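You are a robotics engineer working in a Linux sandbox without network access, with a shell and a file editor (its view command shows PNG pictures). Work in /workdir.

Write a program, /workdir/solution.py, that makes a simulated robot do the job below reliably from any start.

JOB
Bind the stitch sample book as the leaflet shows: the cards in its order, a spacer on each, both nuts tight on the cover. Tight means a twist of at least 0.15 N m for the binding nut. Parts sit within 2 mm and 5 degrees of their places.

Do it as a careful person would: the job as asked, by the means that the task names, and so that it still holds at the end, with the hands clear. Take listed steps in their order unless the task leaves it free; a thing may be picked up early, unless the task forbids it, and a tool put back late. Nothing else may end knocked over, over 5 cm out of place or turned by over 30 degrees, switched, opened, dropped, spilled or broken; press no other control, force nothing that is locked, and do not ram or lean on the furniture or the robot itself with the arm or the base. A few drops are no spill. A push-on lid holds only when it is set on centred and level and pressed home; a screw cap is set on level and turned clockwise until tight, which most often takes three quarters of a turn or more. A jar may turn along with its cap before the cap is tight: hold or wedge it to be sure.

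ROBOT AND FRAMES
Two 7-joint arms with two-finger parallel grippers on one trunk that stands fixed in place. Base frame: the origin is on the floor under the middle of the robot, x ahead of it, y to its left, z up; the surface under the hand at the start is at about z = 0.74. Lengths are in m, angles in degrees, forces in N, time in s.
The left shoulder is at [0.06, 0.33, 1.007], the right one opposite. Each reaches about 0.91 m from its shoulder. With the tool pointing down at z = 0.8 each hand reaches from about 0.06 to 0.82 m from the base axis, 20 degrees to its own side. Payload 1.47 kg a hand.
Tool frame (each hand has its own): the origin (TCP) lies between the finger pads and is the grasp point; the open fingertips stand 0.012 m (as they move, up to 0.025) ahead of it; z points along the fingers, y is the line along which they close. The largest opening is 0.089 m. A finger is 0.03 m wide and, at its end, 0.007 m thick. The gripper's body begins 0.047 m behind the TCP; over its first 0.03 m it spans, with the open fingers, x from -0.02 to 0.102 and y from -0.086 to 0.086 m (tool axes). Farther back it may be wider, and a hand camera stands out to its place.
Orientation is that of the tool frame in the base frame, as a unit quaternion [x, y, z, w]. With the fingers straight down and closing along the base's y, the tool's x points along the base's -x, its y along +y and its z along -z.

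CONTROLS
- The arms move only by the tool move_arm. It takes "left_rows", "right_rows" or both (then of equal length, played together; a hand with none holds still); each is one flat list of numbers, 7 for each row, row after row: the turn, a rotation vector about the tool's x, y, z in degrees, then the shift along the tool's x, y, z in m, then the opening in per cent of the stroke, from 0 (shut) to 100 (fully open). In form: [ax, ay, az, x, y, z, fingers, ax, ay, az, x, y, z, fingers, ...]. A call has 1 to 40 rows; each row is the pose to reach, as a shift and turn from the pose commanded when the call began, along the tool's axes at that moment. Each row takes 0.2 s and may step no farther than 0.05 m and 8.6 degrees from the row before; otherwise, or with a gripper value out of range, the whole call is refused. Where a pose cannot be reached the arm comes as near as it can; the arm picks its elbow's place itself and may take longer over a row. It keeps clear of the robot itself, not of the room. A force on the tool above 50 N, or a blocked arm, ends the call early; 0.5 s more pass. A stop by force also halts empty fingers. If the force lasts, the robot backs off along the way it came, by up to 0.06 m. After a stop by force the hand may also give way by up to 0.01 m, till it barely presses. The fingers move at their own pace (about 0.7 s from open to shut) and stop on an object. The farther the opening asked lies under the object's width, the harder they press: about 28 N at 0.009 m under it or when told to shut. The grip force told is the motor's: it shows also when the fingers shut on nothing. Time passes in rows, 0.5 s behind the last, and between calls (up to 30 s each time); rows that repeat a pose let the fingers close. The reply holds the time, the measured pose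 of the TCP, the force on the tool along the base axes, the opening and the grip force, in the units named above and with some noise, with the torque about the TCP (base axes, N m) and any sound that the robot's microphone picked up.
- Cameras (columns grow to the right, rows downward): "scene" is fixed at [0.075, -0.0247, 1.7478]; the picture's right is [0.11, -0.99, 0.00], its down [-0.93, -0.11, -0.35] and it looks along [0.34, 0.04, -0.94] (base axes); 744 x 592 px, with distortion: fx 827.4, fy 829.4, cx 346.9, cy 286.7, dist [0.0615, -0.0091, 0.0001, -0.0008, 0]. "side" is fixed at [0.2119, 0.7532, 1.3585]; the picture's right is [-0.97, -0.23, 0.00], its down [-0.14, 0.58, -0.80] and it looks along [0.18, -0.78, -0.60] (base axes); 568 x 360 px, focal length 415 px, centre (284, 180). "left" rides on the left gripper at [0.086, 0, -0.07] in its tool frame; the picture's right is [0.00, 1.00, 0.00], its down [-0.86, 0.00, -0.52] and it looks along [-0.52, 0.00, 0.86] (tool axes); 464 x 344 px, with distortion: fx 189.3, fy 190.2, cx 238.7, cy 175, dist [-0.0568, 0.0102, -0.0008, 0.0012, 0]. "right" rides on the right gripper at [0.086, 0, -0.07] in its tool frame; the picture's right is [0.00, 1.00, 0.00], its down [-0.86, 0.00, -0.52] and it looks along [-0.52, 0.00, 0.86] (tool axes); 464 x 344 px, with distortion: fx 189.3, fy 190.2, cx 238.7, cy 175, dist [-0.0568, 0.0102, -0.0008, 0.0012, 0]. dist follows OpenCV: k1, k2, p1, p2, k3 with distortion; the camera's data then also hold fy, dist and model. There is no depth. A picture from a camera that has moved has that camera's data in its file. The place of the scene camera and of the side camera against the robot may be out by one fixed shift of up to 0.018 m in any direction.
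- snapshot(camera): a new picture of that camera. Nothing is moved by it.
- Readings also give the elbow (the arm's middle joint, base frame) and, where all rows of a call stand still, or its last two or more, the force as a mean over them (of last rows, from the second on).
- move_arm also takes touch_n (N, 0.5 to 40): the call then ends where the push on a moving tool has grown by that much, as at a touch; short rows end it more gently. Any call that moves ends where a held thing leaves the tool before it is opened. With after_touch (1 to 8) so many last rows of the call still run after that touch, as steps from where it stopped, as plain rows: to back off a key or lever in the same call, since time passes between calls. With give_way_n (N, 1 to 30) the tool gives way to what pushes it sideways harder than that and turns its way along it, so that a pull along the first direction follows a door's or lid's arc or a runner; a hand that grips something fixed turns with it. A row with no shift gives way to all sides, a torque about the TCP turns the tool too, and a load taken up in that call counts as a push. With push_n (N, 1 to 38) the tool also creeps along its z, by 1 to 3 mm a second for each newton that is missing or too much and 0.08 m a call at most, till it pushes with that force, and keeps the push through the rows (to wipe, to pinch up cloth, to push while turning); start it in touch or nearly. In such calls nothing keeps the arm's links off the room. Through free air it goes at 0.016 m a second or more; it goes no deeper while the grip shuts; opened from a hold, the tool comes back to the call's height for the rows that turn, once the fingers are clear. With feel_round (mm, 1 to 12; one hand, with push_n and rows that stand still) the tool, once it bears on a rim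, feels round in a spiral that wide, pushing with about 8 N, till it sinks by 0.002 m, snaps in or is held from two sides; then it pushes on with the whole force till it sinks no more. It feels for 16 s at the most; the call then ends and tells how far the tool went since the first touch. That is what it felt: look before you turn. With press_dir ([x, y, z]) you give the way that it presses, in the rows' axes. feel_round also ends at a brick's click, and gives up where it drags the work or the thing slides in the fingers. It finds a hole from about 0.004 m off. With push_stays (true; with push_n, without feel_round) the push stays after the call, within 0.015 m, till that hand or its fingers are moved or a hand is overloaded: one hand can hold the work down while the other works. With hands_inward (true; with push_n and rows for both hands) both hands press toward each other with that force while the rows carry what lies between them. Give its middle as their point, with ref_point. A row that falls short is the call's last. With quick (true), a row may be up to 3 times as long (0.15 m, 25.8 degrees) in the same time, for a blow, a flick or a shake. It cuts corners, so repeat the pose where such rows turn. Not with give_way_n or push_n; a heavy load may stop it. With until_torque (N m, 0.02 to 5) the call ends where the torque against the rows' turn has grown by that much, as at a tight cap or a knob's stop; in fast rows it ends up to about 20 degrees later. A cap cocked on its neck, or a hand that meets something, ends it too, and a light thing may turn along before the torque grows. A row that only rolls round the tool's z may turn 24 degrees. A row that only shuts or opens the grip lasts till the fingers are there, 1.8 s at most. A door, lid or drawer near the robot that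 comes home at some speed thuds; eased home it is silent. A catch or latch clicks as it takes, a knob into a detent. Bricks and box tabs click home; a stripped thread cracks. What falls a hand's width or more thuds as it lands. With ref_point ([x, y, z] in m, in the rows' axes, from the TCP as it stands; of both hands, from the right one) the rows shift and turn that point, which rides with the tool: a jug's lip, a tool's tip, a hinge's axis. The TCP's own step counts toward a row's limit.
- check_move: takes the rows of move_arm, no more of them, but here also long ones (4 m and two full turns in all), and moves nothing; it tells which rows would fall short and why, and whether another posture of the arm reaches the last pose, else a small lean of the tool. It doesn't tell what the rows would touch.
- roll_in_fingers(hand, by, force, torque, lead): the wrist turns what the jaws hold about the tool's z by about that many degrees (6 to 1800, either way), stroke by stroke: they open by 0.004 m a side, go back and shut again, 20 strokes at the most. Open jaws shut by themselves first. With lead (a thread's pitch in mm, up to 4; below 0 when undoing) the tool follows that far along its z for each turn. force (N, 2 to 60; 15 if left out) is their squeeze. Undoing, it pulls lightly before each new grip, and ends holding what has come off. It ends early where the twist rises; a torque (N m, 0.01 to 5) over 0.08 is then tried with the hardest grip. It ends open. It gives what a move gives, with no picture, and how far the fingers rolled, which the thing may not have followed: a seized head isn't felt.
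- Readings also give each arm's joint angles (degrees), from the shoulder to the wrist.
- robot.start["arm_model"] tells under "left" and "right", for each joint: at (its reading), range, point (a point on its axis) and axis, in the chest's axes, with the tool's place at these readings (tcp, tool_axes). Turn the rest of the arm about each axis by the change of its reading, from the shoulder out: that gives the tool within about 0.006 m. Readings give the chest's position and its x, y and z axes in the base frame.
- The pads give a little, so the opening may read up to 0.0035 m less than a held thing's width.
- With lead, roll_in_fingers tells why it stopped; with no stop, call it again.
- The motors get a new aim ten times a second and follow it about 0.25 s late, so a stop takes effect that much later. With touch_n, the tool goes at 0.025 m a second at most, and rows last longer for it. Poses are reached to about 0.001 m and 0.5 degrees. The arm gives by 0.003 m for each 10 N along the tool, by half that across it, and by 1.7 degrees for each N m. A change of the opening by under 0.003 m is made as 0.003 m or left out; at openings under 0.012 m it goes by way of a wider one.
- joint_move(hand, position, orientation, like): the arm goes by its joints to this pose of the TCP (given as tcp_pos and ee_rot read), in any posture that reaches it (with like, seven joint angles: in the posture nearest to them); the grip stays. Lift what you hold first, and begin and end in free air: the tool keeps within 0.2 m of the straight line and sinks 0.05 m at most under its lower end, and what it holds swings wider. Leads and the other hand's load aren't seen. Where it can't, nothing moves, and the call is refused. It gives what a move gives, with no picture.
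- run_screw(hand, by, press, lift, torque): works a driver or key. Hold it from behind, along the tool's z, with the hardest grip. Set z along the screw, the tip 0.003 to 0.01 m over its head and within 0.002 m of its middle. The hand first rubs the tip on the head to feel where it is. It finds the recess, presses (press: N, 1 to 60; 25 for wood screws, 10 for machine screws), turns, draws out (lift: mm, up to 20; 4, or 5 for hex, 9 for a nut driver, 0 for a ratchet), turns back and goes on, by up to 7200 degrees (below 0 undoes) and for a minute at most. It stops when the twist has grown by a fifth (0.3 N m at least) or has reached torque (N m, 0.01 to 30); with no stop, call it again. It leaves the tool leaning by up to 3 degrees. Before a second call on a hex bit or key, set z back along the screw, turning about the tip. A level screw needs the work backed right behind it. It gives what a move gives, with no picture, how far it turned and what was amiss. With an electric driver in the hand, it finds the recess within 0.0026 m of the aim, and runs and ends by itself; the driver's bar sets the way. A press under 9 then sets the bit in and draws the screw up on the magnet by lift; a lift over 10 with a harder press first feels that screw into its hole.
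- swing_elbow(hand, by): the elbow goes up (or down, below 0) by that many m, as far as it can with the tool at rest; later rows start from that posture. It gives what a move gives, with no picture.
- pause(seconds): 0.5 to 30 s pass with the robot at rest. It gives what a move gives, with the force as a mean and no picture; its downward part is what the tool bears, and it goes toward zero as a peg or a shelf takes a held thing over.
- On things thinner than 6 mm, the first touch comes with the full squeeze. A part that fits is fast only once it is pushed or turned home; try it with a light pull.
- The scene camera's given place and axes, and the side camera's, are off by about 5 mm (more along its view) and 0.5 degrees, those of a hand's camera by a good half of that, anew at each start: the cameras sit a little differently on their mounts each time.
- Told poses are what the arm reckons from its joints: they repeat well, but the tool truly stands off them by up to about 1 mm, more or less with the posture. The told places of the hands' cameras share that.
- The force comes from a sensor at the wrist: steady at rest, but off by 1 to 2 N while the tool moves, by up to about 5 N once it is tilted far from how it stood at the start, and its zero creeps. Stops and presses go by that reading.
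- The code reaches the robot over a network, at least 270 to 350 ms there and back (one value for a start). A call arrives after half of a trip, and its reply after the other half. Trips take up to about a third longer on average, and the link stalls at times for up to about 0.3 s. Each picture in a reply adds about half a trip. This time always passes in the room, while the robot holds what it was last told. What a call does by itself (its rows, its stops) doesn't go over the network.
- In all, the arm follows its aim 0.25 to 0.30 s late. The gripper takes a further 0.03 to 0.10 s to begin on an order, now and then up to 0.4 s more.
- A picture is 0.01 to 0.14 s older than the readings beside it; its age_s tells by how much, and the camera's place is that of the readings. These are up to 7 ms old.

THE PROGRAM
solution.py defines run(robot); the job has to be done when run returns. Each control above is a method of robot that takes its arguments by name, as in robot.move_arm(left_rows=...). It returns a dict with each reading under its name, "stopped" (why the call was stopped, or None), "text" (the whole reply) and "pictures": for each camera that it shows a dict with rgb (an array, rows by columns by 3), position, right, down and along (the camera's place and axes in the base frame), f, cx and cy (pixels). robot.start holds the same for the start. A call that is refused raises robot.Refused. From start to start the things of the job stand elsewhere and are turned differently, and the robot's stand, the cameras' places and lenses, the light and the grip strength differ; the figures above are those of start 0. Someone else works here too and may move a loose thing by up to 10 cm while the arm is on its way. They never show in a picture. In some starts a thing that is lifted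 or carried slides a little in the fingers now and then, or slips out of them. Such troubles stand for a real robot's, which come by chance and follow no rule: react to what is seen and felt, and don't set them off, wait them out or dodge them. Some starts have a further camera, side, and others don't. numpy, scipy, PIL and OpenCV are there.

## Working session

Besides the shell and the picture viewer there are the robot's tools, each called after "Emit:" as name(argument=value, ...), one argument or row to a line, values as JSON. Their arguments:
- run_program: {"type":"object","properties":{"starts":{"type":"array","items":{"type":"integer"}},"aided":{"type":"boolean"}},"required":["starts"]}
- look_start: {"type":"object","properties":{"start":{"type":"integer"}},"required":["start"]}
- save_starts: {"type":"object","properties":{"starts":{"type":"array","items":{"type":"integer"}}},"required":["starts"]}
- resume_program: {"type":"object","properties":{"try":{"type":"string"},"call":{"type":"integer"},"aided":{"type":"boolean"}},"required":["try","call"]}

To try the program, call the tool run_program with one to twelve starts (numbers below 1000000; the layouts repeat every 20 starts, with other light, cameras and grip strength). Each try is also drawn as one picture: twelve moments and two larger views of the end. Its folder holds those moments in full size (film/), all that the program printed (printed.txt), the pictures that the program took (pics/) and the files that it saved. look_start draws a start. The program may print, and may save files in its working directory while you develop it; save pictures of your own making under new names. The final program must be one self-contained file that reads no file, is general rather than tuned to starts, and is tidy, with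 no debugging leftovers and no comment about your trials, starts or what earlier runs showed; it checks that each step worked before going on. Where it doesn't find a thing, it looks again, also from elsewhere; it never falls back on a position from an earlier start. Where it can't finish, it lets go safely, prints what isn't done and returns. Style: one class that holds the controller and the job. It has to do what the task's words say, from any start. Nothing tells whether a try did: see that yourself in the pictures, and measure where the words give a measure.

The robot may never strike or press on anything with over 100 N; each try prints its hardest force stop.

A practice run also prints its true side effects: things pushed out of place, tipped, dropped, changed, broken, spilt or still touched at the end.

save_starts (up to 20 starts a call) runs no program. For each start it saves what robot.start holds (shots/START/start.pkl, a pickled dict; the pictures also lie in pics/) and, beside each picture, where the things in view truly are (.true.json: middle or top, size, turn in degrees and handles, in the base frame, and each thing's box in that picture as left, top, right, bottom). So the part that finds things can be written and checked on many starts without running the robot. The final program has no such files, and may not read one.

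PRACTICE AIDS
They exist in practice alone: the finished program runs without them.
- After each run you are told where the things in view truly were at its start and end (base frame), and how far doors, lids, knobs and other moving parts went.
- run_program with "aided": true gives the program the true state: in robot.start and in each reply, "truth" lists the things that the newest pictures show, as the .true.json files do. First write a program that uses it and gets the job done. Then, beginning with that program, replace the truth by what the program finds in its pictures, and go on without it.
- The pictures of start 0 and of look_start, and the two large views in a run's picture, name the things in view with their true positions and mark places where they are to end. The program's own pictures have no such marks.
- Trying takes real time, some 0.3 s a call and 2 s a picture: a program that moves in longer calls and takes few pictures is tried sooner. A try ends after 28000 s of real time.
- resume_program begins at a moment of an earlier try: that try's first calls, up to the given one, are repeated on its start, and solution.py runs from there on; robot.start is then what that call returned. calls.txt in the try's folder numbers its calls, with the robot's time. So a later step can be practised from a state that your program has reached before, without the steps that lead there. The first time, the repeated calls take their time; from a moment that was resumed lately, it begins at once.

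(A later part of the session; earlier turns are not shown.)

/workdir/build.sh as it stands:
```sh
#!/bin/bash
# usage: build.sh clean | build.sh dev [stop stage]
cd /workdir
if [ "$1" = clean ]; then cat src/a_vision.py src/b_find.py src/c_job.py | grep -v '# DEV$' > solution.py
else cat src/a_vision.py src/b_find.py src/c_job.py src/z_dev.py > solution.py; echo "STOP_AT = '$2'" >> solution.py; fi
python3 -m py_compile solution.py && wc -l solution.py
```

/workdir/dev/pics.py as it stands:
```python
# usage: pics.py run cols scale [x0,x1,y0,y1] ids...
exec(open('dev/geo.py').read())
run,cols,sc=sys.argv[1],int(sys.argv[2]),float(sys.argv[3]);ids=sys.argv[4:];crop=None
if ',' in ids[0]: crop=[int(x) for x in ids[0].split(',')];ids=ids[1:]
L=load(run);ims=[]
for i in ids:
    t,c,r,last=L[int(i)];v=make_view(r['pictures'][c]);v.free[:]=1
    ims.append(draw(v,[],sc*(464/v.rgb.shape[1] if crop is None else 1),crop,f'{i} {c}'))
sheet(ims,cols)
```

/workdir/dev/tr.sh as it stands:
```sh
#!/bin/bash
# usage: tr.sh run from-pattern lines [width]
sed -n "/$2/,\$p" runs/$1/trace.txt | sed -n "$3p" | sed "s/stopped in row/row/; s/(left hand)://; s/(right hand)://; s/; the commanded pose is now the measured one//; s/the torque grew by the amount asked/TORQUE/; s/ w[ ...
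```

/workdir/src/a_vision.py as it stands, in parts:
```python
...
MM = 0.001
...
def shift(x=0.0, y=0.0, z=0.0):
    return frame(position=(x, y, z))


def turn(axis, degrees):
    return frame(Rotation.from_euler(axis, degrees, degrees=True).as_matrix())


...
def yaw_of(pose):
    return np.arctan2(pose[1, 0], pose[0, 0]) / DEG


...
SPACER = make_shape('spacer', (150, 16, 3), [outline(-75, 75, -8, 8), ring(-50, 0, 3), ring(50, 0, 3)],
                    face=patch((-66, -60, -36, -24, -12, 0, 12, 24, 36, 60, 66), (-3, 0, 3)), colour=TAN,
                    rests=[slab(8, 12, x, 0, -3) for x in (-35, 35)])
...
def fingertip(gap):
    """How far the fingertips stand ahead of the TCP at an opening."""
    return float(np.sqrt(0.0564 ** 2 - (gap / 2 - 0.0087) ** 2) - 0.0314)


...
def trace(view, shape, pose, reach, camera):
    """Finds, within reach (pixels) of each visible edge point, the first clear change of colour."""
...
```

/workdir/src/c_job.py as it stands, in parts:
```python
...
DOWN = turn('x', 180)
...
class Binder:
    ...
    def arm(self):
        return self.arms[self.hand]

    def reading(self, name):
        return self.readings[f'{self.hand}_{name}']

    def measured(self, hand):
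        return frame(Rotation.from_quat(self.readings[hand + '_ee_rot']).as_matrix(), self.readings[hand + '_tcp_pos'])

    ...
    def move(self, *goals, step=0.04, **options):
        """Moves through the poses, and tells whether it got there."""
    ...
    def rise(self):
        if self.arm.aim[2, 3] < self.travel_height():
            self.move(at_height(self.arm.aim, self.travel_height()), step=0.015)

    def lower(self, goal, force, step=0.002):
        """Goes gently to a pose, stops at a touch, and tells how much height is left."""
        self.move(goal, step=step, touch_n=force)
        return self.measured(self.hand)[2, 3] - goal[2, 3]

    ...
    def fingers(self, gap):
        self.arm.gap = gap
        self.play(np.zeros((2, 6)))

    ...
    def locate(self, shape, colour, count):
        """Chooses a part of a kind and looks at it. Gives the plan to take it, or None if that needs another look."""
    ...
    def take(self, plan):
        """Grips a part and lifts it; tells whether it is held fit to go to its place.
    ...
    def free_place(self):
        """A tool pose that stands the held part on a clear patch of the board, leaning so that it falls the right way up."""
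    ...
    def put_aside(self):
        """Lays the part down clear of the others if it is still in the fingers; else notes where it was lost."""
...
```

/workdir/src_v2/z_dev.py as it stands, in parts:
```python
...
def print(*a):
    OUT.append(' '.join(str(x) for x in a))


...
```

```bash
cd /workdir; dev/tr.sh 018_start4 'pressed 8 0' '1,75' 200
```

```text
pressed 8 0 -0.9
 #330 t720 l n5 (0.4971 -0.0903 0.8367) y-90 j41 e[0.0 -0.0 0.5 | -0.00 -0.16 0.17] F(-0.2 0.3 -0.5) Tz0.00 g0.0/21 
 #331 t724 l n16 (0.3191 0.3896 1.01) y-90 j93 e[0.4 0.9 0.5 | 0.16 -0.00 -0.08] F(-0.1 0.2 -0.6) Tz0.00 g0.0/20 
 #332 t728 r n14 (0.4511 -0.2093 0.874) y179 j-160 e[0.0 0.0 0.1 | 0.23 0.11 0.39] F(0 -0.2 -0.1) Tz0.01 g88.7/0 
 #333 PIC 63 right
 #334 t730 r n4 (0.5004 -0.2699 0.8737) y179 j-173 e[0.1 -0.0 0.4 | 0.11 -0.23 -0.18] F(0.2 0 0.1) Tz0.01 g88.7/0 
 #335 PIC 64 right
 #336 t732 r n6 (0.5016 -0.1498 0.8744) y179 j-160 e[0.2 0.1 -0.3 | 0.11 -0.23 -0.07] F(0.1 0.1 -0.1) Tz0.01 g88.7/0 
 #337 PIC 65 right
survey front cover 1 ()
survey nut 1 ()
survey spacer 3 ((0.98 [471.0 -209.4 749.2 | 1.89 0.50 -0.61] 2))
plan (right True True -1.457 [-0.2 0.8 22.2 | -1.88 -0.51 0.01])
 #338 t745 r n21 (0.4737 -0.2044 0.8398) y15 j-1 e[-0.0 0.2 -0.4 | 0.10 0.13 0.46] F(0.3 0 0) Tz0.01 g29.5/0 
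 #339 t746 r n4 (0.4711 -0.2098 0.8365) y-1 j14 e[0.1 0.4 -0.4 | 0.00 0.00 0.09] F(0.2 0.2 0) Tz0.01 g29.5/0 
 #340 t750 r n13 (0.4713 -0.2091 0.772) y-1 j4 e[0.3 -0.3 -0.5 | 0.00 -0.00 0.09] F(0.2 0.2 0.4) Tz0.01 g29.5/0 t4 
 #341 t751 r n2 (0.4713 -0.2092 0.7731) y-1 j5 e[0.3 -0.2 -1.6 | 0.00 0.11 0.09] F(0.5 -0.4 2.7) Tz0.01 g9.2/0 
 #342 t753 r n2 (0.4708 -0.2094 0.7714) y-1 j4 e[-0.3 0.1 0.4 | 0.00 0.09 0.07] F(0.3 0 0) Tz0.01 g30.5/0 
 #343 t755 r n7 (0.4711 -0.2091 0.8361) y-1 j14 e[0.1 -0.3 -0.0 | 0.00 0.07 0.06] F(0.2 -0.1 0.2) Tz0.01 g30.5/0 
 #344 t757 r n4 (0.4912 -0.21 0.8742) y-1 j14 e[0.4 0.2 -0.1 | 0.23 -0.34 0.04] F(0.3 0 0.1) Tz0.01 g88.7/0 
 #345 PIC 66 right
 #346 t759 r n4 (0.4408 -0.1489 0.874) y-1 j27 e[-0.5 -0.4 0.1 | 0.11 -0.12 -0.07] F(0.1 -0.2 0.1) Tz0.01 g88.7/0 
 #347 PIC 67 right
 #348 t761 r n6 (0.4398 -0.2691 0.8737) y-1 j17 e[-0.4 -0.2 0.4 | 0.11 -0.12 -0.07] F(0.2 0 0.2) Tz0.01 g88.7/0 
 #349 PIC 68 right
survey front cover 1 ()
survey nut 1 ()
survey spacer 3 ((0.99 [471.7 -209.5 749.3 | 1.54 0.09 -0.63] 2))
plan (right True True -1.092 [-12.0 0.6 22.1 | 0.15 -2.42 -179.98])
 #350 t774 r n21 (0.4586 -0.2144 0.8388) y164 j-149 e[-0.5 0.2 0.6 | 0.11 -0.01 -0.06] F(0.2 0 0) Tz0.01 g29.5/0 
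 #351 t776 r n4 (0.4603 -0.21 0.8363) y179 j-165 e[-0.6 -0.7 -0.2 | 0.00 0.00 -0.17] F(0.1 -0.2 0.3) Tz0.02 g29.5/0 
 #352 t779 r n13 (0.4597 -0.2095 0.7715) y179 j-176 e[0.0 -0.2 -0.0 | 0.00 0.11 -0.17] F(0.6 -0.2 0.2) Tz0.01 g29.5/0 t4 
 #353 t781 r n2 (0.4604 -0.2094 0.773) y179 j-175 e[-0.7 -0.1 -1.5 | 0.00 0.00 -0.05] F(0.2 -0.6 3.9) Tz0.02 g9.5/0 
 #354 t782 r n2 (0.4599 -0.2092 0.7715) y179 j-176 e[-0.0 0.1 0.3 | 0.00 0.00 -0.04] F(0.3 -0.1 0.2) Tz0.01 g29.5/0 
 #355 t785 r n7 (0.4602 -0.2092 0.8358) y179 j-165 e[-0.3 0.1 0.3 | 0.00 0.00 -0.15] F(0.4 -0.2 0.1) Tz0.02 g29.5/0 
 #356 t790 r n21 (0.4886 -0.2092 0.8706) y15 j-2 e[0.2 -0.3 0.2 | -0.11 -0.01 0.28] F(0.2 -0.2 0.1) Tz0.02 g88.5/0 
 #357 t792 r n4 (0.4914 -0.2098 0.8738) y-1 j13 e[0.2 0.2 0.3 | -0.12 -0.11 0.02] F(0.4 -0.3 0.3) Tz0.01 g88.5/0 
 #358 PIC 69 right
 #359 t794 r n4 (0.4423 -0.1491 0.8739) y-1 j27 e[0.4 0.1 0.2 | -0.11 0.00 -0.10] F(0.3 -0.1 0.3) Tz0.01 g88.5/0 
 #360 PIC 70 right
 #361 t796 r n5 (0.4399 -0.2692 0.874) y-1 j21 e[-0.6 0.2 0.1 | -0.12 -0.11 -0.10] F(0.3 0.2 0.2) Tz0.01 g88.5/0 
 #362 PIC 71 right
survey front cover 1 ()
survey nut 1 ()
survey spacer 3 ((0.97 [471.8 -209.3 749.2 | -1.06 0.03 -0.67] 1))
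plan (right True True -0.7585 [12.0 -0.4 22.3 | -0.04 -1.67 179.99])
drag [-20. 0.23 0. ] 0.02
 #363 t810 r n21 (0.4687 -0.2138 0.8392) y164 j-155 e[0.5 0.2 0.2 | 0.00 0.00 0.23] F(0.5 0 -0.4) Tz0.02 g0.0/23 
 #364 t812 r n4 (0.4718 -0.2088 0.8362) y179 j-172 e[0.0 0.1 -0.1 | -0.11 0.12 0.02] F(0.3 0 0.3) Tz0.02 g0.0/23 
 #365 t815 r n11 (0.4716 -0.209 0.7822) y179 j-175 e[0.2 -0.1 0.3 | 0.00 0.11 0.02] F(0.3 -0.2 0.3) Tz0.01 g0.0/23 t2.5 
 #366 t817 r n9 (0.4718 -0.2085 0.7725) y179 j-176 e[0.0 0.4 -0.0 | -0.11 0.12 0.02] F(0.6 0 0.7) Tz0.02 g0.0/22 t2.5 row 7 TOUCH 
 #367 t819 r n3 (0.4719 -0.2085 0.7724) y179 j-176 e[-0.1 0.4 -0.8 | -0.11 0.12 0.13] F(-0.2 -0.4 2.9) Tz0.01 g0.0/22 
 #368 t820 r n5 (0.4524 -0.2086 0.7725) y179 j-173 e[-0.6 0.0 -0.9 | -0.11 0.00 0.02] F(1.9 -0.1 2.7) Tz0.01 g0.0/22 t6 
 #369 t823 r n7 (0.4515 -0.2087 0.8358) y179 j-163 e[0.3 -0.1 0.3 | -0.11 0.12 0.13] F(0.3 -0.2 -0.1) Tz0.01 g0.0/23 
 #370 t828 r n21 (0.4703 -0.2093 0.87) y15 j2 e[0.2 0.1 0.8 | -0.16 0.32 0.16] F(0.4 0.2 0.2) Tz0.01 g88.7/0 
 #371 t830 r n4 (0.4716 -0.2097 0.8744) y-1 j17 e[-0.2 0.4 -0.3 | 0.00 0.00 -0.09] F(0 0 0.4) Tz0.01 g88.7/0 
 #372 PIC 72 right
 #373 t832 r n4 (0.4222 -0.1488 0.8741) y-1 j30 e[-0.3 0.1 -0.0 | 0.00 0.00 -0.09] F(0 0 0.4) Tz0.02 g88.7/0 
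 #374 PIC 73 right
 #375 t834 r n5 (0.4212 -0.2691 0.8738) y-1 j18 e[0.1 0.4 0.3 | 0.00 0.00 -0.09] F(0.5 -0.1 0.7) Tz0.02 g88.7/0 
 #376 PIC 74 right
survey front cover 1 ()
survey nut 1 ((0.8 [325.9 -270.7 758.2 | 0.03 0.03 0.00] 0))
survey spacer 3 ((0.98 [471.4 -209.3 748.8 | 0.94 0.16 -0.67] 1))
plan (right True True -0.3613 S [-24.1 0.4 22.6 | 0.26 -1.47 -179.99])
 #377 t848 r n21 (0.4449 -0.2144 0.839) y164 j-146 e[0.2 -0.2 0.4 | 0.08 -0.24 0.01] F(0.2 -0.2 0.3) Tz0.02 g29.5/0 
 #378 t850 r n4 (0.4474 -0.2088 0.836) y179 j-162 e[0.0 0.2 0.1 | 0.11 -0.12 0.25] F(0.3 0.3 0.1) Tz0.01 g29.5/0 
 #379 t853 r n13 (0.4476 -0.2091 0.7741) y179 j-174 e[-0.2 -0.1 0.4 | 0.11 -0.00 -0.21] F(0.8 0.2 0.5) Tz0.01 g29.5/0 t4 
 #380 t855 r n3 (0.4479 -0.2091 0.7702) y179 j-174 e[-0.5 -0.1 0.0 | 0.11 -0.00 -0.21] F(0.5 0.3 0.4) Tz0.01 g29.5/0 t3 row 3 TOUCH 
 #381 t856 r n3 (0.4478 -0.2091 0.7702) y179 j-174 e[-0.4 -0.1 0.7 | 0.11 -0.00 -0.21] F(0.3 0.3 0.3) Tz0.02 g29.5/0 
 #382 t858 r n2 (0.4482 -0.2094 0.773) y179 j-174 e[-0.7 -0.3 -2.3 | 0.09 -0.12 -0.16] F(0.1 -1.2 5.3) Tz0.01 g9.2/0 
 #383 t860 r n2 (0.448 -0.2095 0.7732) y179 j-174 e[-0.4 -0.4 -2.0 | 0.07 0.02 -0.13] F(0.5 0.1 0.6) Tz0.02 g30.5/0 
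 #384 t862 r n7 (0.4475 -0.2087 0.8352) y179 j-162 e[0.2 0.5 0.9 | 0.06 0.02 -0.11] F(0.5 0.2 0.1) Tz0.01 g30.5/0 
 #385 t867 r n21 (0.487 -0.2096 0.8699) y15 j-1 e[-0.2 0.2 0.9 | -0.02 0.11 0.29] F(0.5 0.3 0.3) Tz0.02 g88.7/0 
 #386 t869 r n4 (0.4906 -0.209 0.8735) y-1 j14 e[-0.3 -0.4 0.6 | 0.00 0.11 -0.22] F(0 0.1 0.6) Tz0.02 g88.7/0 
```

```bash
cd /workdir; python3 dev/pics.py 018_start4 3 1.2 63 64 65 && cat dev/geo.py; grep -n "spacer" runs/018_start4/printed.txt | head; ls runs/018_start4
```

```text
import sys,pickle,time
exec(''.join(open('src/'+n).read() for n in('a_vision.py','b_find.py','c_job.py','z_dev.py')))
print=real_print
sys.path.insert(0,'dev')
from truth import *
np.set_printoptions(precision=2,suppress=True,linewidth=150)
def tool_of(r,h): return frame(Rotation.from_quat(r[h+'_ee_rot']).as_matrix(),r[h+'_tcp_pos'])
def hv(e,X=np.eye(4)):
    t,c,r,last=e;v=make_view(r['pictures'][c]);v.camera=v.camera@X
    v.tool=tool_of(last,c);return without(v,*gripper_bodies(v.tool,last[c+'_finger_gap']))
def sv(s,c):
    r=start(s);v=make_view(r['pictures'][c])
    return without(v,*gripper_bodies(tool_of(r,c),r[c+'_finger_gap'])) if c in('left','right') else v
def load(run): return {e[0]:e for e in pickle.load(open(f'runs/{run}/log.pkl','rb'))}
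def draw(v,fs,sc=2,crop=None,text=''):
    im=v.rgb.copy();im=255*(im/255)**.75;im[v.free==0]=im[v.free==0]*.7+(25,0,25)
    im=cv2.resize(np.clip(im,0,255).astype(np.uint8)[...,::-1],None,fx=sc,fy=sc,interpolation=cv2.INTER_CUBIC)
    for f in fs:
        px=seen_edges(v,f.shape,f.shape.edges,f.pose,v.camera)[1]
        for p in px: cv2.circle(im,tuple(np.round((p+.5)*sc-.5).astype(int)),0 if sc<2 else 1,(0,0,255),-1)
        if hasattr(f,'support'): cv2.putText(im,'%.2f'%f.support,tuple((px.mean(0)*sc).astype(int)),0,.45,(0,255,255),1)
    if crop: im=im[int(crop[2]*sc):int(crop[3]*sc),int(crop[0]*sc):int(crop[1]*sc)]
    im=np.ascontiguousarray(im);cv2.putText(im,text,(3,14),0,.5,(0,255,0),1)
    return im
def sheet(ims,cols,out='v/a.png'):
    H=max(i.shape[0] for i in ims);W=max(i.shape[1] for i in ims)
    ims=[cv2.copyMakeBorder(i,0,H-i.shape[0],0,W-i.shape[1],0) for i in ims]
    while len(ims)%cols: ims.append(np.zeros_like(ims[0]))
    cv2.imwrite(out,np.vstack([np.hstack(ims[j:j+cols]) for j in range(0,len(ims),cols)]))
def p6(T): return np.r_[T[:3,3]*1e3,Rotation.from_matrix(T[:3,:3]).as_rotvec()/DEG]
1:Stopped because a spacer would not go onto the posts. Not done: spacer 5, the front cover, the first nut, the second nut, trying the first nut again.
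calls.txt
film
film.png
log.pkl
pics
printed.txt
solution.py
state_ready.pkl
trace.txt
```

View /workdir/v/a.png

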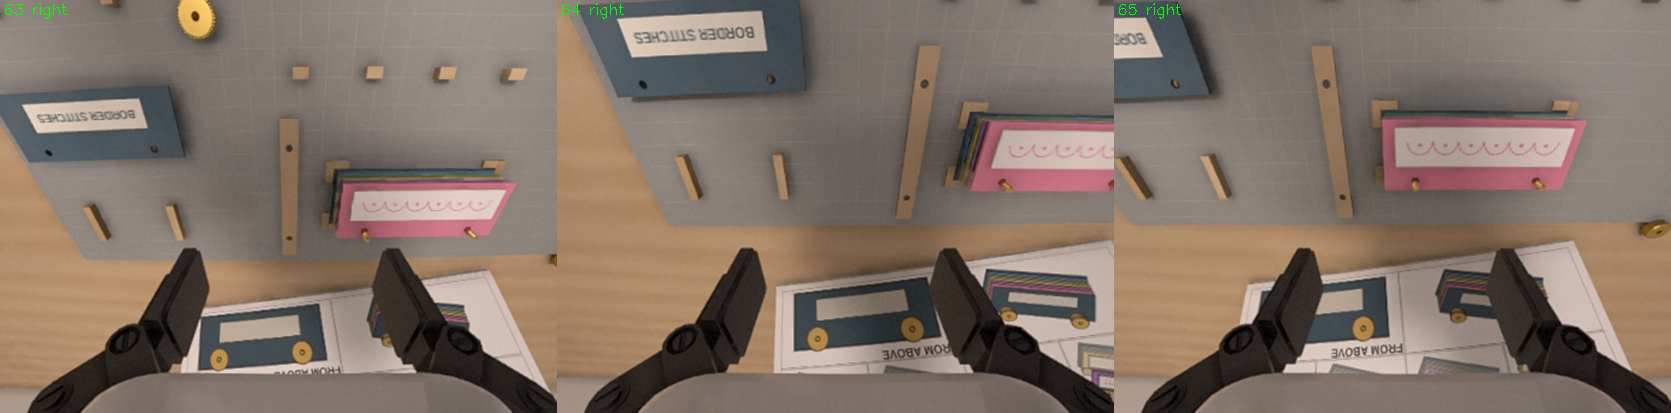

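```bash
cd /workdir; cat > dev/g1.py <<'EOF'
# ground picks: list for each stray plan the lowering and the grip that followed
import sys,re,glob
for f in sorted(sum([glob.glob(f'runs/{r}*/trace.txt') for r in sys.argv[1:]],[])):
    L=open(f).read().split('\n')
    for i,l in enumerate(L):
        if l.startswith('plan (') and ' True True ' in l:
            sv=[x for x in L[max(0,i-3):i] if x.startswith('survey')][-1]
            if sv.startswith('survey nut'): continue
            m=re.findall(r'\[([-0-9. ]+)\|[^\]]*\] (\d+)\)',sv)
            rows=[]
            for x in L[i+1:i+12]:
                if not x.startswith('   #') or 'PIC' in x: break
                rows.append(x)
            k=next((j for j,x in enumerate(rows) if ' n2 ' in x and 'touch' not in x),None)
            if k is None: continue
            def d(x): return re.search(r' (0\.[78]\d*)\) ',x)[1]+' Fz'+re.search(r'F\(\S+ \S+ (\S+)\)',x)[1]+' '+re.search(r' g(\S+)',x)[1]+(' T' if 'TOUCH' in x else '')
            print(f[5:-10],sv.split()[1][:4],l[6:7],re.search(r' (A?S?B?!?) \[',l)[1].ljust(3),re.search(r'\[.*\]',l)[0].ljust(42),'z',[(x[0].split()[2],x[1]) for x in m][:1],' | '.join(d(x) for x in rows[max(0,k-2):k+2]))
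EOF
python3 dev/g1.py 01 | cut -c1-230 | tail -120
```

```text
Traceback (most recent call last):
  File "/workdir/dev/g1.py", line 17, in <module>
    print(f[5:-10],sv.split()[1][:4],l[6:7],re.search(r' (A?S?B?!?) \[',l)[1].ljust(3),re.search(r'\[.*\]',l)[0].ljust(42),'z',[(x[0].split()[2],x[1]) for x in m][:1],' | '.join(d(x) for x in rows[max(0,k-2):k+2]))
                                            ~~~~~~~~~~~~~~~~~~~~~~~~~~~~~~^^^
TypeError: 'NoneType' object is not subscriptable
```

```bash
cd /workdir; python3 dev/g1.py 018 | grep spac | sed 's/018_start//; s/ spac / /' | cut -c1-215 | head -70
```

```text
1 l ASB [0.1 6.7 19.5 | 0.32 27.90 177.79]         z [('777.2', '18')] 0.7982 Fz0.7 30.9/0 T | 0.7982 Fz0.2 30.9/0 | 0.799 Fz2.2 10.7/4 | 0.8249 Fz-0.5 14.1/0
1 l ASB [12.1 5.3 20.6 | 0.53 21.00 178.73]        z [('751.2', '4')] 0.798 Fz0.4 30.4/0 T | 0.798 Fz0.1 30.4/0 | 0.7989 Fz2.4 10.7/5 | 0.8285 Fz-0.1 9.2/0
1 r S   [-12.0 -0.2 21.0 | 0.45 -0.11 -0.00]       z [('778.2', '0')] 0.7986 Fz0.7 29.6/0 | 0.7996 Fz-0.5 29.6/0 | 0.7997 Fz-0.4 16.0/28 | 0.8371 Fz-0.2 16.0/28
1 r     [24.2 1.8 21.1 | -4.55 0.56 -0.02]         z [('750.3', '2')] 0.837 Fz0 30.4/0 | 0.7726 Fz0 30.4/0 | 0.7726 Fz-0.1 8.4/0 | 0.7726 Fz-0.1 29.6/0
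10 r     [0.0 -0.6 18.8 | 1.63 0.12 0.00]           z [('758.4', '0')] 0.8362 Fz0.1 30.4/0 | 0.7773 Fz0.2 30.4/0 | 0.7777 Fz-0.3 16.0/18 | 0.8365 Fz-0.5 16.0/15
10 l ASB [12.1 6.6 19.6 | 0.54 27.28 177.87]        z [('759.8', '17')] 0.781 Fz1.2 30.4/0 T | 0.7818 Fz0.5 30.4/0 | 0.7821 Fz2.8 9.6/2 | 0.7843 Fz7.5 5.6/17
10 l SB  [-11.9 3.2 21.7 | 0.42 12.37 179.56]       z [('758.6', '0')] 0.7808 Fz0.8 30.4/1 T | 0.7818 Fz-0.1 30.4/0 | 0.7819 Fz1.7 10.0/2 | 0.7816 Fz0 30.0/0
12 r     [0.0 -0.5 18.8 | 1.54 0.01 0.00]           z [('758.6', '1')] 0.8365 Fz-0.4 29.7/0 | 0.7784 Fz-0.2 29.7/0 | 0.7772 Fz-0.2 15.9/19 | 0.8371 Fz-0.5 15.9/18
12 r S   [0.1 -1.0 21.2 | 2.48 0.15 0.00]           z [('758.4', '1')] 0.7865 Fz1.7 29.7/0 | 0.7865 Fz0.4 29.7/0 | 0.7869 Fz0 15.9/18 | 0.8118 Fz-0.4 8.9/0
12 r S   [-12.0 -0.4 21.4 | 1.04 -0.09 -0.00]       z [('757.5', '1')] 0.7864 Fz2.3 30.0/0 | 0.7865 Fz0.3 29.7/0 | 0.7871 Fz-0.3 15.9/24 | 0.8112 Fz-0.6 9.2/0
12 r     [-0.1 0.0 20.4 | -0.00 -0.15 0.00]         z [('759.1', '2')] 0.8363 Fz-0.2 29.7/0 | 0.7869 Fz-0.5 29.7/0 | 0.7872 Fz-0.3 15.9/23 | 0.8079 Fz-0.4 9.2/0
12 r S   [-12.0 -0.6 21.3 | 1.59 0.08 0.00]         z [('757.6', '1')] 0.787 Fz0.4 29.7/0 T | 0.787 Fz0.1 29.7/0 | 0.7897 Fz0.8 9.7/0 | 0.7897 Fz-0.2 29.7/0
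12 r A   [-60.8 -0.0 20.5 | 0.11 -7.77 -0.01]       z [('752.2', '2')] 0.8371 Fz-0.2 29.7/0 | 0.7745 Fz-0.1 29.7/0 | 0.7748 Fz-0.2 15.9/23 | 0.837 Fz-0.6 15.9/23
12 r S   [12.1 -0.7 22.4 | 1.75 0.26 0.00]          z [('757.7', '0')] 0.771 Fz0.1 29.7/0 | 0.7711 Fz-0.2 29.7/0 | 0.7713 Fz-0.1 15.9/19 | 0.8371 Fz-0.3 15.9/18
12 r A   [-11.1 -4.4 17.0 | 13.32 2.80 0.33]        z [('757.7', '1')] 0.8375 Fz-0.2 30.8/0 | 0.7781 Fz-0.1 30.8/0 | 0.7782 Fz0 15.9/19 | 0.8369 Fz-0.4 15.9/19
12 r S   [0.1 -0.9 22.3 | 2.13 0.33 0.01]           z [('750.1', '2')] 0.7711 Fz0.5 29.7/0 T | 0.7711 Fz-0.1 29.7/0 | 0.7716 Fz0 15.9/23 | 0.8369 Fz-0.1 15.9/23
12 l AS  [-60.3 2.8 21.8 | 9.04 -10.63 -179.11]     z [('771.1', '7')] 0.7922 Fz1.7 30.0/0 | 0.7931 Fz0.1 30.5/0 | 0.7933 Fz0.1 15.9/17 | 0.8371 Fz0.2 8.9/0
12 l AS  [-60.3 2.0 21.8 | 9.24 -7.76 -179.34]      z [('771.1', '5')] 0.792 Fz1.5 30.5/1 | 0.7921 Fz0.7 30.5/0 | 0.7925 Fz0.1 15.9/18 | 0.8369 Fz-0.1 8.4/0
12 l S   [23.9 -1.2 21.6 | -0.28 -4.55 179.94]      z [('772.0', '3')] 0.793 Fz2 30.0/0 | 0.7937 Fz0.1 29.7/0 | 0.7935 Fz0 15.9/18 | 0.8221 Fz-0.4 8.9/0
12 l S   [-12.1 -1.1 21.2 | -0.35 -4.46 179.94]     z [('772.3', '3')] 0.793 Fz1.2 30.5/0 | 0.793 Fz0.6 30.5/0 | 0.7934 Fz0.3 15.9/18 | 0.8227 Fz0.1 8.9/0
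12 l A   [-60.2 -0.8 20.1 | -9.48 -3.22 179.61]     z [('771.7', '2')] 0.8371 Fz0.1 29.7/0 | 0.7915 Fz0 29.7/0 | 0.7917 Fz0.1 15.9/23 | 0.8367 Fz-0.1 15.9/23
12 r     [-25.4 -0.0 19.5 | 0.00 -3.87 -0.00]       z [('755.1', '4')] 0.8371 Fz-0.7 30.0/0 | 0.776 Fz-0.5 30.0/0 | 0.7763 Fz-0.5 15.9/23 | 0.8365 Fz-0.7 15.9/23
17 r AS  [41.7 -3.4 21.2 | 8.63 4.28 0.32]          z [('758.3', '2')] 0.7809 Fz0.3 30.4/0 T | 0.7809 Fz0 30.4/0 | 0.7836 Fz3.4 8.8/0 | 0.7828 Fz2.8 0.0/17
17 r     [-0.0 -1.2 18.5 | 3.42 -0.03 -0.00]        z [('758.0', '2')] 0.8367 Fz-0.3 30.4/0 | 0.7755 Fz-0.2 30.4/0 | 0.7759 Fz-0.1 16.0/18 | 0.8369 Fz-0.3 16.0/18
17 l AS  [-60.8 -2.9 21.2 | -11.16 -11.45 178.83]   z [('758.2', '1')] 0.7717 Fz0.2 30.4/0 T | 0.7718 Fz0.1 30.4/0 | 0.7725 Fz-0.1 16.0/18 | 0.8359 Fz-0.5 16.0/17
17 l S   [0.1 -0.9 22.2 | 2.14 0.33 0.01]           z [('757.7', '1')] 0.7696 Fz-0.2 29.5/0 | 0.7698 Fz-0.3 29.5/0 | 0.7698 Fz-0.4 16.0/18 | 0.8363 Fz-0.3 16.0/18
17 l S   [24.0 0.3 21.1 | 0.09 -1.04 -180.00]       z [('758.7', '0')] 0.7852 Fz0.7 29.5/0 | 0.786 Fz-0.2 29.5/0 | 0.7881 Fz3 9.5/0 | 0.7858 Fz-0.1 30.4/0
17 r S   [-24.1 2.6 21.9 | -6.23 -0.51 0.03]        z [('765.5', '8')] 0.7839 Fz0.1 30.4/0 | 0.7848 Fz0.1 30.4/0 | 0.7867 Fz2.6 9.2/0 | 0.7847 Fz0 30.1/0
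17 r     [26.1 1.4 19.2 | -3.95 5.69 -0.20]         z [('765.2', '7')] 0.8367 Fz0 29.5/0 | 0.7867 Fz0.1 29.5/0 | 0.787 Fz0.1 16.0/19 | 0.8371 Fz-0.2 16.0/18
17 l S   [0.1 3.1 21.7 | 0.34 12.08 179.58]         z [('758.5', '0')] 0.7969 Fz0.6 30.4/0 | 0.7978 Fz0.1 30.8/0 | 0.7982 Fz1.6 10.1/2 | 0.7977 Fz0.2 30.1/0
17 l SB  [12.0 2.8 21.9 | 0.07 10.84 179.67]        z [('758.7', '2')] 0.7966 Fz0.8 30.8/0 T | 0.7967 Fz0.5 30.8/0 | 0.7985 Fz1.3 10.4/2 | 0.7974 Fz0 30.4/0
17 l SB  [-12.0 2.8 21.9 | 0.04 -10.84 -179.67]     z [('758.4', '2')] 0.7968 Fz1.9 30.8/0 | 0.7977 Fz0.2 30.8/0 | 0.7987 Fz2.2 10.1/2 | 0.7988 Fz-0.1 29.5/0
17 r AS  [-60.5 6.6 18.9 | -18.00 -6.32 1.00]       z [('757.9', '1')] 0.7977 Fz1.3 29.5/0 | 0.7985 Fz-0.1 29.5/0 | 0.7987 Fz-0.2 16.0/16 | 0.8367 Fz-0.3 16.0/16
17 r S   [-0.1 -0.7 22.3 | 1.58 -0.17 -0.00]        z [('758.1', '1')] 0.7709 Fz0 30.4/0 T | 0.7709 Fz-0.1 30.4/0 | 0.7719 Fz1.6 16.0/17 | 0.8368 Fz-0.4 16.0/17
17 r AS  [-57.6 -1.6 20.9 | 4.10 0.97 0.03]         z [('752.2', '4')] 0.7709 Fz1.8 30.4/0 | 0.771 Fz0.2 30.4/0 | 0.7714 Fz-0.1 16.0/17 | 0.8365 Fz-0.5 16.0/18
17 r S   [-0.0 -0.9 22.0 | 2.15 -0.06 -0.00]        z [('759.0', '1')] 0.7711 Fz0 30.1/0 | 0.7721 Fz-0.4 29.5/0 | 0.774 Fz2.5 9.5/0 | 0.7718 Fz-0.4 29.5/0
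17 l S   [-0.1 -0.2 22.6 | -0.53 -0.60 180.00]      z [('748.4', '1')] 0.7694 Fz0.4 29.5/0 | 0.7701 Fz0 29.5/0 | 0.7721 Fz3 9.2/0 | 0.7696 Fz0.1 30.1/0
17 l S   [-12.1 1.3 22.2 | 0.48 -4.88 -179.92]      z [('748.7', '3')] 0.7692 Fz0.3 29.5/0 | 0.7694 Fz0.3 29.5/0 | 0.7698 Fz0.2 16.0/18 | 0.795 Fz-0.3 8.8/0
17 r S   [12.0 -0.6 22.4 | 1.37 -0.03 -0.00]        z [('749.8', '1')] 0.7712 Fz0.3 29.5/0 T | 0.7712 Fz0.1 29.5/0 | 0.7715 Fz0.3 16.0/18 | 0.8371 Fz-0.3 16.0/18
17 l SB  [12.0 3.9 21.3 | 0.15 15.39 179.33]        z [('780.9', '10')] 0.8029 Fz0.6 30.1/0 T | 0.8039 Fz0.3 30.1/0 | 0.8052 Fz3.4 7.2/6 | 0.8064 Fz-0.1 30.1/0
17 l SB  [-12.0 2.6 22.0 | 0.15 9.74 179.73]        z [('781.0', '6')] 0.8029 Fz1.9 30.1/0 | 0.8034 Fz0.2 29.5/0 | 0.8056 Fz4.4 7.9/7 | 0.8067 Fz0.3 30.1/0
17 l SB  [-24.0 3.4 21.6 | 0.02 13.04 179.53]       z [('780.9', '8')] 0.8025 Fz2.5 30.4/0 | 0.8026 Fz1.4 30.4/0 | 0.8036 Fz3.1 10.4/4 | 0.8028 Fz0.8 29.5/0
17 l SB  [-2.5 3.3 22.8 | 9.25 -11.99 -178.96]      z [('781.0', '8')] 0.8038 Fz2.9 30.8/1 | 0.804 Fz0.9 30.4/0 | 0.8055 Fz3.1 10.4/3 | 0.8058 Fz0.2 29.5/0
17 l SB  [4.3 3.5 23.2 | 15.41 12.55 178.20]        z [('781.2', '8')] 0.8049 Fz1.1 30.8/0 T | 0.8061 Fz0.4 30.4/0 | 0.8065 Fz2.5 10.1/2 | 0.8066 Fz0.6 29.5/0
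17 l SB  [-16.5 3.1 23.5 | 16.16 -10.96 -178.30]    z [('781.1', '7')] 0.8048 Fz2.7 30.4/0 | 0.8055 Fz0.2 30.4/0 | 0.8066 Fz2.9 10.1/3 | 0.8068 Fz0.1 30.4/0
2 r     [26.8 2.9 20.0 | -7.61 7.25 -0.48]         z [('758.4', '0')] 0.8369 Fz0 30.8/0 | 0.7839 Fz0.2 30.8/0 | 0.784 Fz0 16.0/19 | 0.8374 Fz-0.2 16.0/18
4 r S   [-0.1 -0.7 21.7 | 1.84 -0.18 -0.00]        z [('757.6', '0')] 0.7857 Fz0.8 30.5/0 T | 0.7868 Fz-0.1 30.5/0 | 0.7867 Fz0.3 16.0/17 | 0.8365 Fz-0.3 16.0/17
4 r S   [-0.0 -0.8 21.5 | 2.04 -0.05 -0.00]        z [('757.6', '1')] 0.7859 Fz1.4 29.5/0 | 0.7867 Fz0.4 29.5/0 | 0.7868 Fz0.3 16.0/19 | 0.8113 Fz-0.2 8.5/0
4 r S   [-12.1 -0.5 21.7 | 1.25 -0.22 -0.00]       z [('757.1', '3')] 0.7857 Fz2.5 29.5/0 | 0.7867 Fz-0.2 29.5/0 | 0.7867 Fz0.3 16.0/18 | 0.8111 Fz-0.2 8.8/0
4 r A   [-60.6 -4.7 17.2 | 14.15 -7.52 -0.93]      z [('758.0', '1')] 0.8363 Fz-0.2 30.5/0 | 0.7867 Fz-0.2 30.5/0 | 0.7865 Fz-0.2 16.5/18 | 0.8362 Fz-0.8 16.5/17
4 r S   [-0.0 1.4 22.2 | -3.43 -0.02 0.00]         z [('758.9', '0')] 0.77 Fz0 29.5/0 | 0.7701 Fz0.1 29.5/0 | 0.7708 Fz-0.1 16.0/18 | 0.7935 Fz-0.2 8.8/0
4 r S   [-12.0 0.2 22.5 | -0.39 -0.10 0.00]        z [('758.8', '1')] 0.7699 Fz0.6 30.5/0 T | 0.7699 Fz0.1 30.5/0 | 0.773 Fz3.5 8.8/0 | 0.7706 Fz-0.1 29.5/0
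4 r     [-0.2 0.8 22.2 | -1.88 -0.51 0.01]         z [('749.2', '2')] 0.8365 Fz0 29.5/0 | 0.772 Fz0.4 29.5/0 | 0.7731 Fz2.7 9.2/0 | 0.7714 Fz0 30.5/0
4 r     [-12.0 0.6 22.1 | 0.15 -2.42 -179.98]      z [('749.3', '2')] 0.8363 Fz0.3 29.5/0 | 0.7715 Fz0.2 29.5/0 | 0.773 Fz3.9 9.5/0 | 0.7715 Fz0.2 29.5/0
4 r S   [-24.1 0.4 22.6 | 0.26 -1.47 -179.99]      z [('748.8', '1')] 0.7702 Fz0.4 29.5/0 T | 0.7702 Fz0.3 29.5/0 | 0.773 Fz5.3 9.2/0 | 0.7732 Fz0.6 30.5/0
4 r S   [23.9 -0.5 22.6 | -0.20 -1.83 179.99]      z [('748.9', '1')] 0.7699 Fz1.2 29.5/0 T | 0.7699 Fz0.2 29.5/0 | 0.7727 Fz5.9 9.5/0 | 0.7729 Fz0 29.5/0
4 r S   [0.0 0.7 22.4 | 0.16 2.59 179.98]          z [('749.1', '2')] 0.7703 Fz0.3 29.5/0 | 0.7705 Fz0.3 29.5/0 | 0.7705 Fz0.1 9.5/0 | 0.7705 Fz0.1 30.5/0
4 r S   [23.9 0.9 22.6 | -2.10 -0.13 0.00]         z [('748.9', '2')] 0.7701 Fz1.7 29.5/0 | 0.7701 Fz0.5 29.5/0 | 0.773 Fz3.8 9.2/0 | 0.771 Fz0.4 30.5/0
4 r S   [-0.1 0.2 22.7 | -0.47 -0.14 0.00]         z [('748.8', '0')] 0.7702 Fz0.4 29.5/0 | 0.7703 Fz0.2 29.5/0 | 0.7705 Fz0.7 16.0/19 | 0.836 Fz-0.1 16.0/18
4 r     [-0.0 -0.3 21.9 | 0.64 -0.11 -0.00]        z [('782.4', '1')] 0.8359 Fz0.3 29.5/0 | 0.8042 Fz0.8 29.5/0 | 0.8048 Fz2.5 10.0/0 | 0.8039 Fz0.5 30.0/0
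4 r AS  [62.2 6.5 20.9 | -16.11 9.75 -1.38]        z [('781.6', '16')] 0.8023 Fz2 30.5/0 | 0.803 Fz0.4 30.5/0 | 0.8031 Fz0.4 16.0/19 | 0.8362 Fz0.6 16.0/19
4 r S   [-0.1 -0.3 22.5 | 0.71 -0.29 -0.00]        z [('749.0', '1')] 0.7698 Fz0.4 30.5/0 | 0.7699 Fz0.4 30.5/0 | 0.7703 Fz0.4 16.0/19 | 0.8241 Fz0.7 8.5/0
4 r S   [-12.1 -0.8 22.7 | 1.86 -0.14 -0.00]       z [('748.7', '2')] 0.7701 Fz0.7 30.5/0 | 0.7701 Fz0.8 30.5/0 | 0.7728 Fz3.5 8.5/0 | 0.7709 Fz0.5 30.5/0
8 l S   [-26.3 -1.2 22.9 | -8.51 -4.42 179.61]     z [('759.1', '6')] 0.7825 Fz-0.6 30.0/0 | 0.7826 Fz-0.5 29.6/0 | 0.7831 Fz-0.1 16.0/15 | 0.8367 Fz-0.3 16.0/14
```

```bash
cd /workdir; cat dev/resume.py; cat dev/ed.py; ls exp | tr '\n' ' '; sed -n '335,345p' runs/018_start4/calls.txt | cut -c1-200; cat dev/z1.py | head -30
```

```text
# usage: resume.py run stage expfile  -> builds solution.py that restores the binder's state and runs experiment(b)
import sys,base64,subprocess,zlib
run,stage,exp=sys.argv[1:4]
subprocess.run(['./build.sh','dev',''])
blob=base64.b64encode(zlib.compress(open(f'runs/{run}/state_{stage}.pkl','rb').read())).decode()
n=[l.split()[-1] for l in open(f'runs/{run}/trace.txt') if l.startswith('STAGE '+stage)][0]
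open('solution.py','a').write(f'''
import base64, zlib
def make(robot):
    b = Binder.__new__(Binder)
    vars(b).update(pickle.loads(zlib.decompress(base64.b64decode("{blob}"))))
    b.robot = robot
    for part in b.loose:
        part.shape = next(s for s in (CARD, COVER, SPACER, NUT) if s.name == part.shape.name)
    CALLS[0] = {n}
    return SimpleNamespace(run=lambda: experiment(b))
'''+open(exp).read())
print('resume at call',n,len(blob))
class Ed:
    def __init__(s,p): s.p=p; s.s=open(p).read()
    def rep(s,a,b,n=1):
        assert s.s.count(a)==n,(s.s.count(a),a)
        s.s=s.s.replace(a,b)
    def block(s,start,end,new):
        i=s.s.index(start);j=s.s.index(end,i)
        s.s=s.s[:i]+new+s.s[j:]
    def save(s): open(s.p,'w').write(s.s)
d1.py e1.py e2.py e3.py p1.py 335 730.0 s snapshot
336 732.2 s move_arm
337 732.5 s snapshot
338 744.7 s move_arm
339 746.4 s move_arm
340 749.8 s move_arm
341 751.3 s move_arm
342 752.7 s move_arm
343 755.0 s move_arm
344 756.7 s move_arm
345 757.0 s snapshot
exec(open('dev/geo.py').read())
import re,glob
def binder(run):
    b=Binder.__new__(Binder); vars(b).update(pickle.load(open(f'runs/{run}/state_ready.pkl','rb'))); return b
def vec(s): 
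    v=np.array([float(x) for x in s.replace('|',' ').split()]); return np.r_[v[:3]*MM,v[3:]*DEG]
if __name__=='__main__':
  for run in sys.argv[1:]:
    b=binder(run);L=load(run);pic=None;layer=0;rows=[]
    lines=open(f'runs/{run}/trace.txt').read().split('\n')
    print(run)
    for i,l in enumerate(lines):
        m=re.search(r'PIC (\d+)',l)
        if m: pic=int(m[1])
        if l.startswith('jig') and lines[i-1].startswith('held'):
            nxt=next((x for x in lines[i:] if x.startswith('pressed')),None)
            if not nxt: continue
            layer=int(nxt.split()[1]);high=float(nxt.split()[3])
            if len(rows)>16: break
            held=twist(vec(re.findall(r'\[(.*?)\]',lines[i-1])[1]))
            t,c,r,last=L[pic];b.readings=last;b.hand=c;book=b.arm.book
            v=b.view_of(c,r['pictures'][c])
            stack=body(CARD,book@shift(z=(layer+1)*.003),.001,(layer+1)*.003)
            v=without(v,body(LAYERS[layer],held,.001),stack)
            f0=fit([v],JIG,book,(0.3,0.3,0,0,0,0.05),reaches=(2,1.2,.8))
            gs=likeliest([v],JIG,variations(book,steps(4.5,1.5),steps(3,1.5),steps(4,1)),3)
            f=best(fit([v],JIG,g,(2,2,2,0,0,0.1),reaches=(1.5,1.2,.8)) for g in [book,*gs])
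            rows.append(1)
            print(' ',pic,c[0],layer,'j2 %4d'%last[c+'_joint angles'][1],'%.2f'%f0.support,p6(inverse(book)@f0.pose)[[0,1,5]],'%.2f'%f.support,p6(inverse(book)@f.pose)[[0,1,2,5]],'touch %.1f'%(high+.1*layer))
```

```bash
cd /workdir; cat > exp/g1.py <<'EOF'

def experiment(b):
    b.readings = b.robot.pause(seconds=0.5)
    b.hand = 'right'; b.arm.aim = b.measured('right'); b.book = b.arm.book
    top = shift(0.4714, -0.2093, 0.749) @ turn('z', 179.35) @ DOWN @ shift(z=-fingertip(0.016))
    b.arm.gap = 0.03
    b.move(shift(z=0.01) @ top)
    for rep, press, squeeze, staged in itertools.product(range(2), (0.9, 1.8, 3.0), (7, 4.5), (0, 1)):
        b.arm.gap = 0.03
        b.move(shift(z=0.004) @ top)
        left = b.lower(shift(z=-0.007) @ top, 3)
        z0 = b.reading('tcp_pos')[2]
        b.move(shift(z=left - 0.007 - press * MM) @ top)
        f0 = b.reading('wrist_force')[2]; z1 = b.reading('tcp_pos')[2]
        if staged:
            b.fingers(0.019)
            b.fingers(0.0155)
        b.fingers(0.016 - squeeze * MM)
        s = 'z%.1f->%.1f F%.1f | z%.1f F%.1f g%.1f/%.0f' % (z0 * 1e3, z1 * 1e3, f0, b.reading('tcp_pos')[2] * 1e3, b.reading('wrist_force')[2], b.reading('finger_gap') * 1e3, b.reading('grip_force'))
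        if b.reading('grip_force') > 2:
            b.move(shift(z=0.03) @ top, step=0.015)
            b.readings = b.robot.pause(seconds=2)
            s += ' | up g%.1f/%.0f' % (b.reading('finger_gap') * 1e3, b.reading('grip_force'))
            b.move(shift(z=-0.002) @ top, step=0.015)
        b.fingers(0.03)
        print('EXP', press, squeeze, staged, s)
EOF
python3 dev/resume.py 018_start4 ready exp/g1.py
```

```text
1821 solution.py
resume at call 29 35312
```

Emit:
resume_program(
  try="018_start4",
  call=337,
)

```text
start 4: the program ran to its end; ended at 988 s after 149 calls; force stops 0; side effects: none; picture: runs/019_start4/film.png
truly, at the start (base frame, m): sample card middle [0.298, -0.375, 0.758], turned -90.0 degrees; spacer strip middle [0.33, 0.02, 0.756], turned 0.0 degrees; sample card middle [0.498, 0.195, 0.758], turned -90.0 degrees; spacer strip middle [0.33, -0.035, 0.756], turned 0.0 degrees; sample card middle [0.498, -0.375, 0.758], turned -90.0 degrees; spacer strip middle [0.33, -0.09, 0.756], turned 0.0 degrees; sample card middle [0.298, 0.195, 0.758], turned -90.0 degrees; spacer strip middle [0.33, -0.145, 0.756], turned 0.0 degrees; sample card middle [0.398, 0.195, 0.758], turned -90.0 degrees; spacer strip middle [0.33, -0.2, 0.756], turned 0.0 degrees; front cover middle [0.398, -0.375, 0.756], turned -90.0 degrees; binding nut middle [0.566, 0.14, 0.747], turned -35.0 degrees; binding nut middle [0.33, -0.27, 0.752], turned 144.0 degrees; book parts board middle [0.398, -0.09, 0.747], turned -90.0 degrees; back cover middle [0.473, -0.09, 0.768], turned -90.0 degrees; sample book leaflet middle [0.716, -0.14, 0.873], turned -80.0 degrees
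truly, at the end (base frame, m): sample card middle [0.472, -0.09, 0.753], turned -90.0 degrees; spacer strip middle [0.33, 0.02, 0.756], turned 0.0 degrees; sample card middle [0.46, -0.089, 0.759], turned -91.0 degrees; spacer strip middle [0.493, -0.09, 0.763], turned -90.0 degrees; sample card middle [0.498, -0.375, 0.758], turned -90.0 degrees; spacer strip middle [0.33, -0.09, 0.756], turned 0.0 degrees; sample card middle [0.473, -0.091, 0.764], turned -90.0 degrees; spacer strip middle [0.33, -0.145, 0.756], turned 0.0 degrees; sample card middle [0.473, -0.09, 0.77], turned -90.0 degrees; spacer strip middle [0.492, -0.091, 0.754], turned -90.0 degrees; front cover middle [0.398, -0.375, 0.756], turned -90.0 degrees; binding nut middle [0.566, 0.14, 0.747], turned -35.0 degrees; binding nut middle [0.33, -0.27, 0.752], turned 144.0 degrees; back cover middle [0.473, -0.09, 0.768], turned -90.0 degrees; book parts board middle [0.398, -0.09, 0.747], turned -90.0 degrees; sample book leaflet middle [0.716, -0.14, 0.873], turned -80.0 degrees
EXP 0.9 7 0 z770.0->769.9 F3.0 | z770.1 F3.3 g9.2/0
EXP 0.9 7 1 z770.3->770.3 F2.8 | z770.3 F2.9 g8.8/0
EXP 0.9 4.5 0 z770.3->770.3 F2.8 | z770.6 F3.2 g11.2/0
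EXP 0.9 4.5 1 z770.0->769.9 F2.7 | z770.1 F3.5 g11.5/0
EXP 1.8 7 0 z770.3->770.2 F5.5 | z770.3 F5.7 g8.5/0
EXP 1.8 7 1 z770.0->770.0 F5.2 | z769.9 F5.4 g7.5/0
EXP 1.8 4.5 0 z770.1->770.0 F5.2 | z770.2 F5.3 g10.0/0
EXP 1.8 4.5 1 z770.2->770.2 F5.2 | z770.3 F5.1 g11.2/0
EXP 3.0 7 0 z770.3->770.0 F6.6 | z770.1 F8.5 g9.2/0
EXP 3.0 7 1 z770.0->769.9 F7.9 | z770.1 F1.2 g8.8/0
EXP 3.0 4.5 0 z769.9->769.9 F7.4 | z770.2 F8.7 g12.5/2 | up g11.5/0
EXP 3.0 4.5 1 z770.0->769.9 F7.3 | z770.4 F7.6 g11.2/1
EXP 0.9 7 0 z770.1->770.1 F3.3 | z770.3 F3.6 g9.5/0
EXP 0.9 7 1 z770.0->770.0 F3.2 | z770.1 F3.3 g9.2/0
EXP 0.9 4.5 0 z770.2->770.2 F2.9 | z770.3 F3.7 g10.7/0
EXP 0.9 4.5 1 z769.9->769.8 F3.0 | z770.0 F3.5 g11.2/1
EXP 1.8 7 0 z770.0->770.0 F5.3 | z769.8 F4.9 g7.5/0
EXP 1.8 7 1 z770.1->770.0 F5.3 | z770.1 F5.4 g9.2/0
EXP 1.8 4.5 0 z770.3->770.1 F5.0 | z770.4 F6.0 g11.2/0
EXP 1.8 4.5 1 z769.9->769.8 F4.6 | z770.2 F4.6 g11.2/1
EXP 3.0 7 0 z770.1->770.1 F7.2 | z770.0 F7.8 g9.5/0
EXP 3.0 7 1 z769.9->769.9 F7.7 | z770.2 F7.2 g9.2/2
EXP 3.0 4.5 0 z769.9->769.8 F8.3 | z770.2 F7.2 g12.0/2
EXP 3.0 4.5 1 z769.8->769.7 F7.2 | z770.2 F7.0 g12.0/1
wall 1174.6258981227875 epoch 1798153368.881808
```

```bash
cd /workdir; cat > exp/g1.py <<'EOF'

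def trials(b, shape, configs):
    w = shape.width
    b.layers = 1 if shape is SPACER else 0
    plan = None
    while plan is None:
        plan = b.locate(shape, None, 1)
    assert b.take(plan)
    goal = b.free_place()
    part = goal @ b.held.grip
    b.put_aside()
    top = shift(*part[:2, 3], b.book[2, 3]) @ turn('z', yaw_of(goal)) @ DOWN @ shift(z=-fingertip(w))
    b.arm.gap = w + 0.014
    b.move(shift(z=0.01) @ top)
    for press, squeeze, staged in configs:
        b.arm.gap = w + 0.014
        b.move(shift(z=0.004) @ top)
        left = b.lower(shift(z=-0.007) @ top, 3)
        z0 = b.reading('tcp_pos')[2]
        adv = fingertip(w) - fingertip(w + 0.014)
        if staged == 2:
            b.move(shift(z=left - 0.007 + 0.0005 + adv) @ top)
            b.fingers(w + 0.002)
        b.move(shift(z=left - 0.007 - press * MM + adv) @ top)
        f0 = b.reading('wrist_force')[2]; z1 = b.reading('tcp_pos')[2]
        if staged == 1:
            b.fingers(w + 0.003)
            b.fingers(w - 0.0005)
        b.fingers(w - squeeze * MM)
        s = 'z%.1f->%.1f F%.1f | z%.1f F%.1f g%.1f/%.0f' % (z0 * 1e3, z1 * 1e3, f0, b.reading('tcp_pos')[2] * 1e3, b.reading('wrist_force')[2], b.reading('finger_gap') * 1e3, b.reading('grip_force'))
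        if b.reading('grip_force') > 2 and b.reading('finger_gap') > w - 0.003:
            b.move(shift(z=0.03) @ top, step=0.015)
            b.readings = b.robot.pause(seconds=2)
            s += ' | up g%.1f/%.0f' % (b.reading('finger_gap') * 1e3, b.reading('grip_force'))
            b.move(shift(z=-0.002) @ top, step=0.015)
        b.fingers(w + 0.014)
        print('EXP', shape.name[0], press, squeeze, staged, s)
    b.rise()

def experiment(b):
    trials(b, SPACER, [c[1:] for c in itertools.product(range(2), (0, 0.9, 2.2), (7, 4), (0, 1))])
EOF
python3 dev/resume.py 018_start0 ready exp/g1.py
```

```text
1821 solution.py
resume at call 28 35576
```

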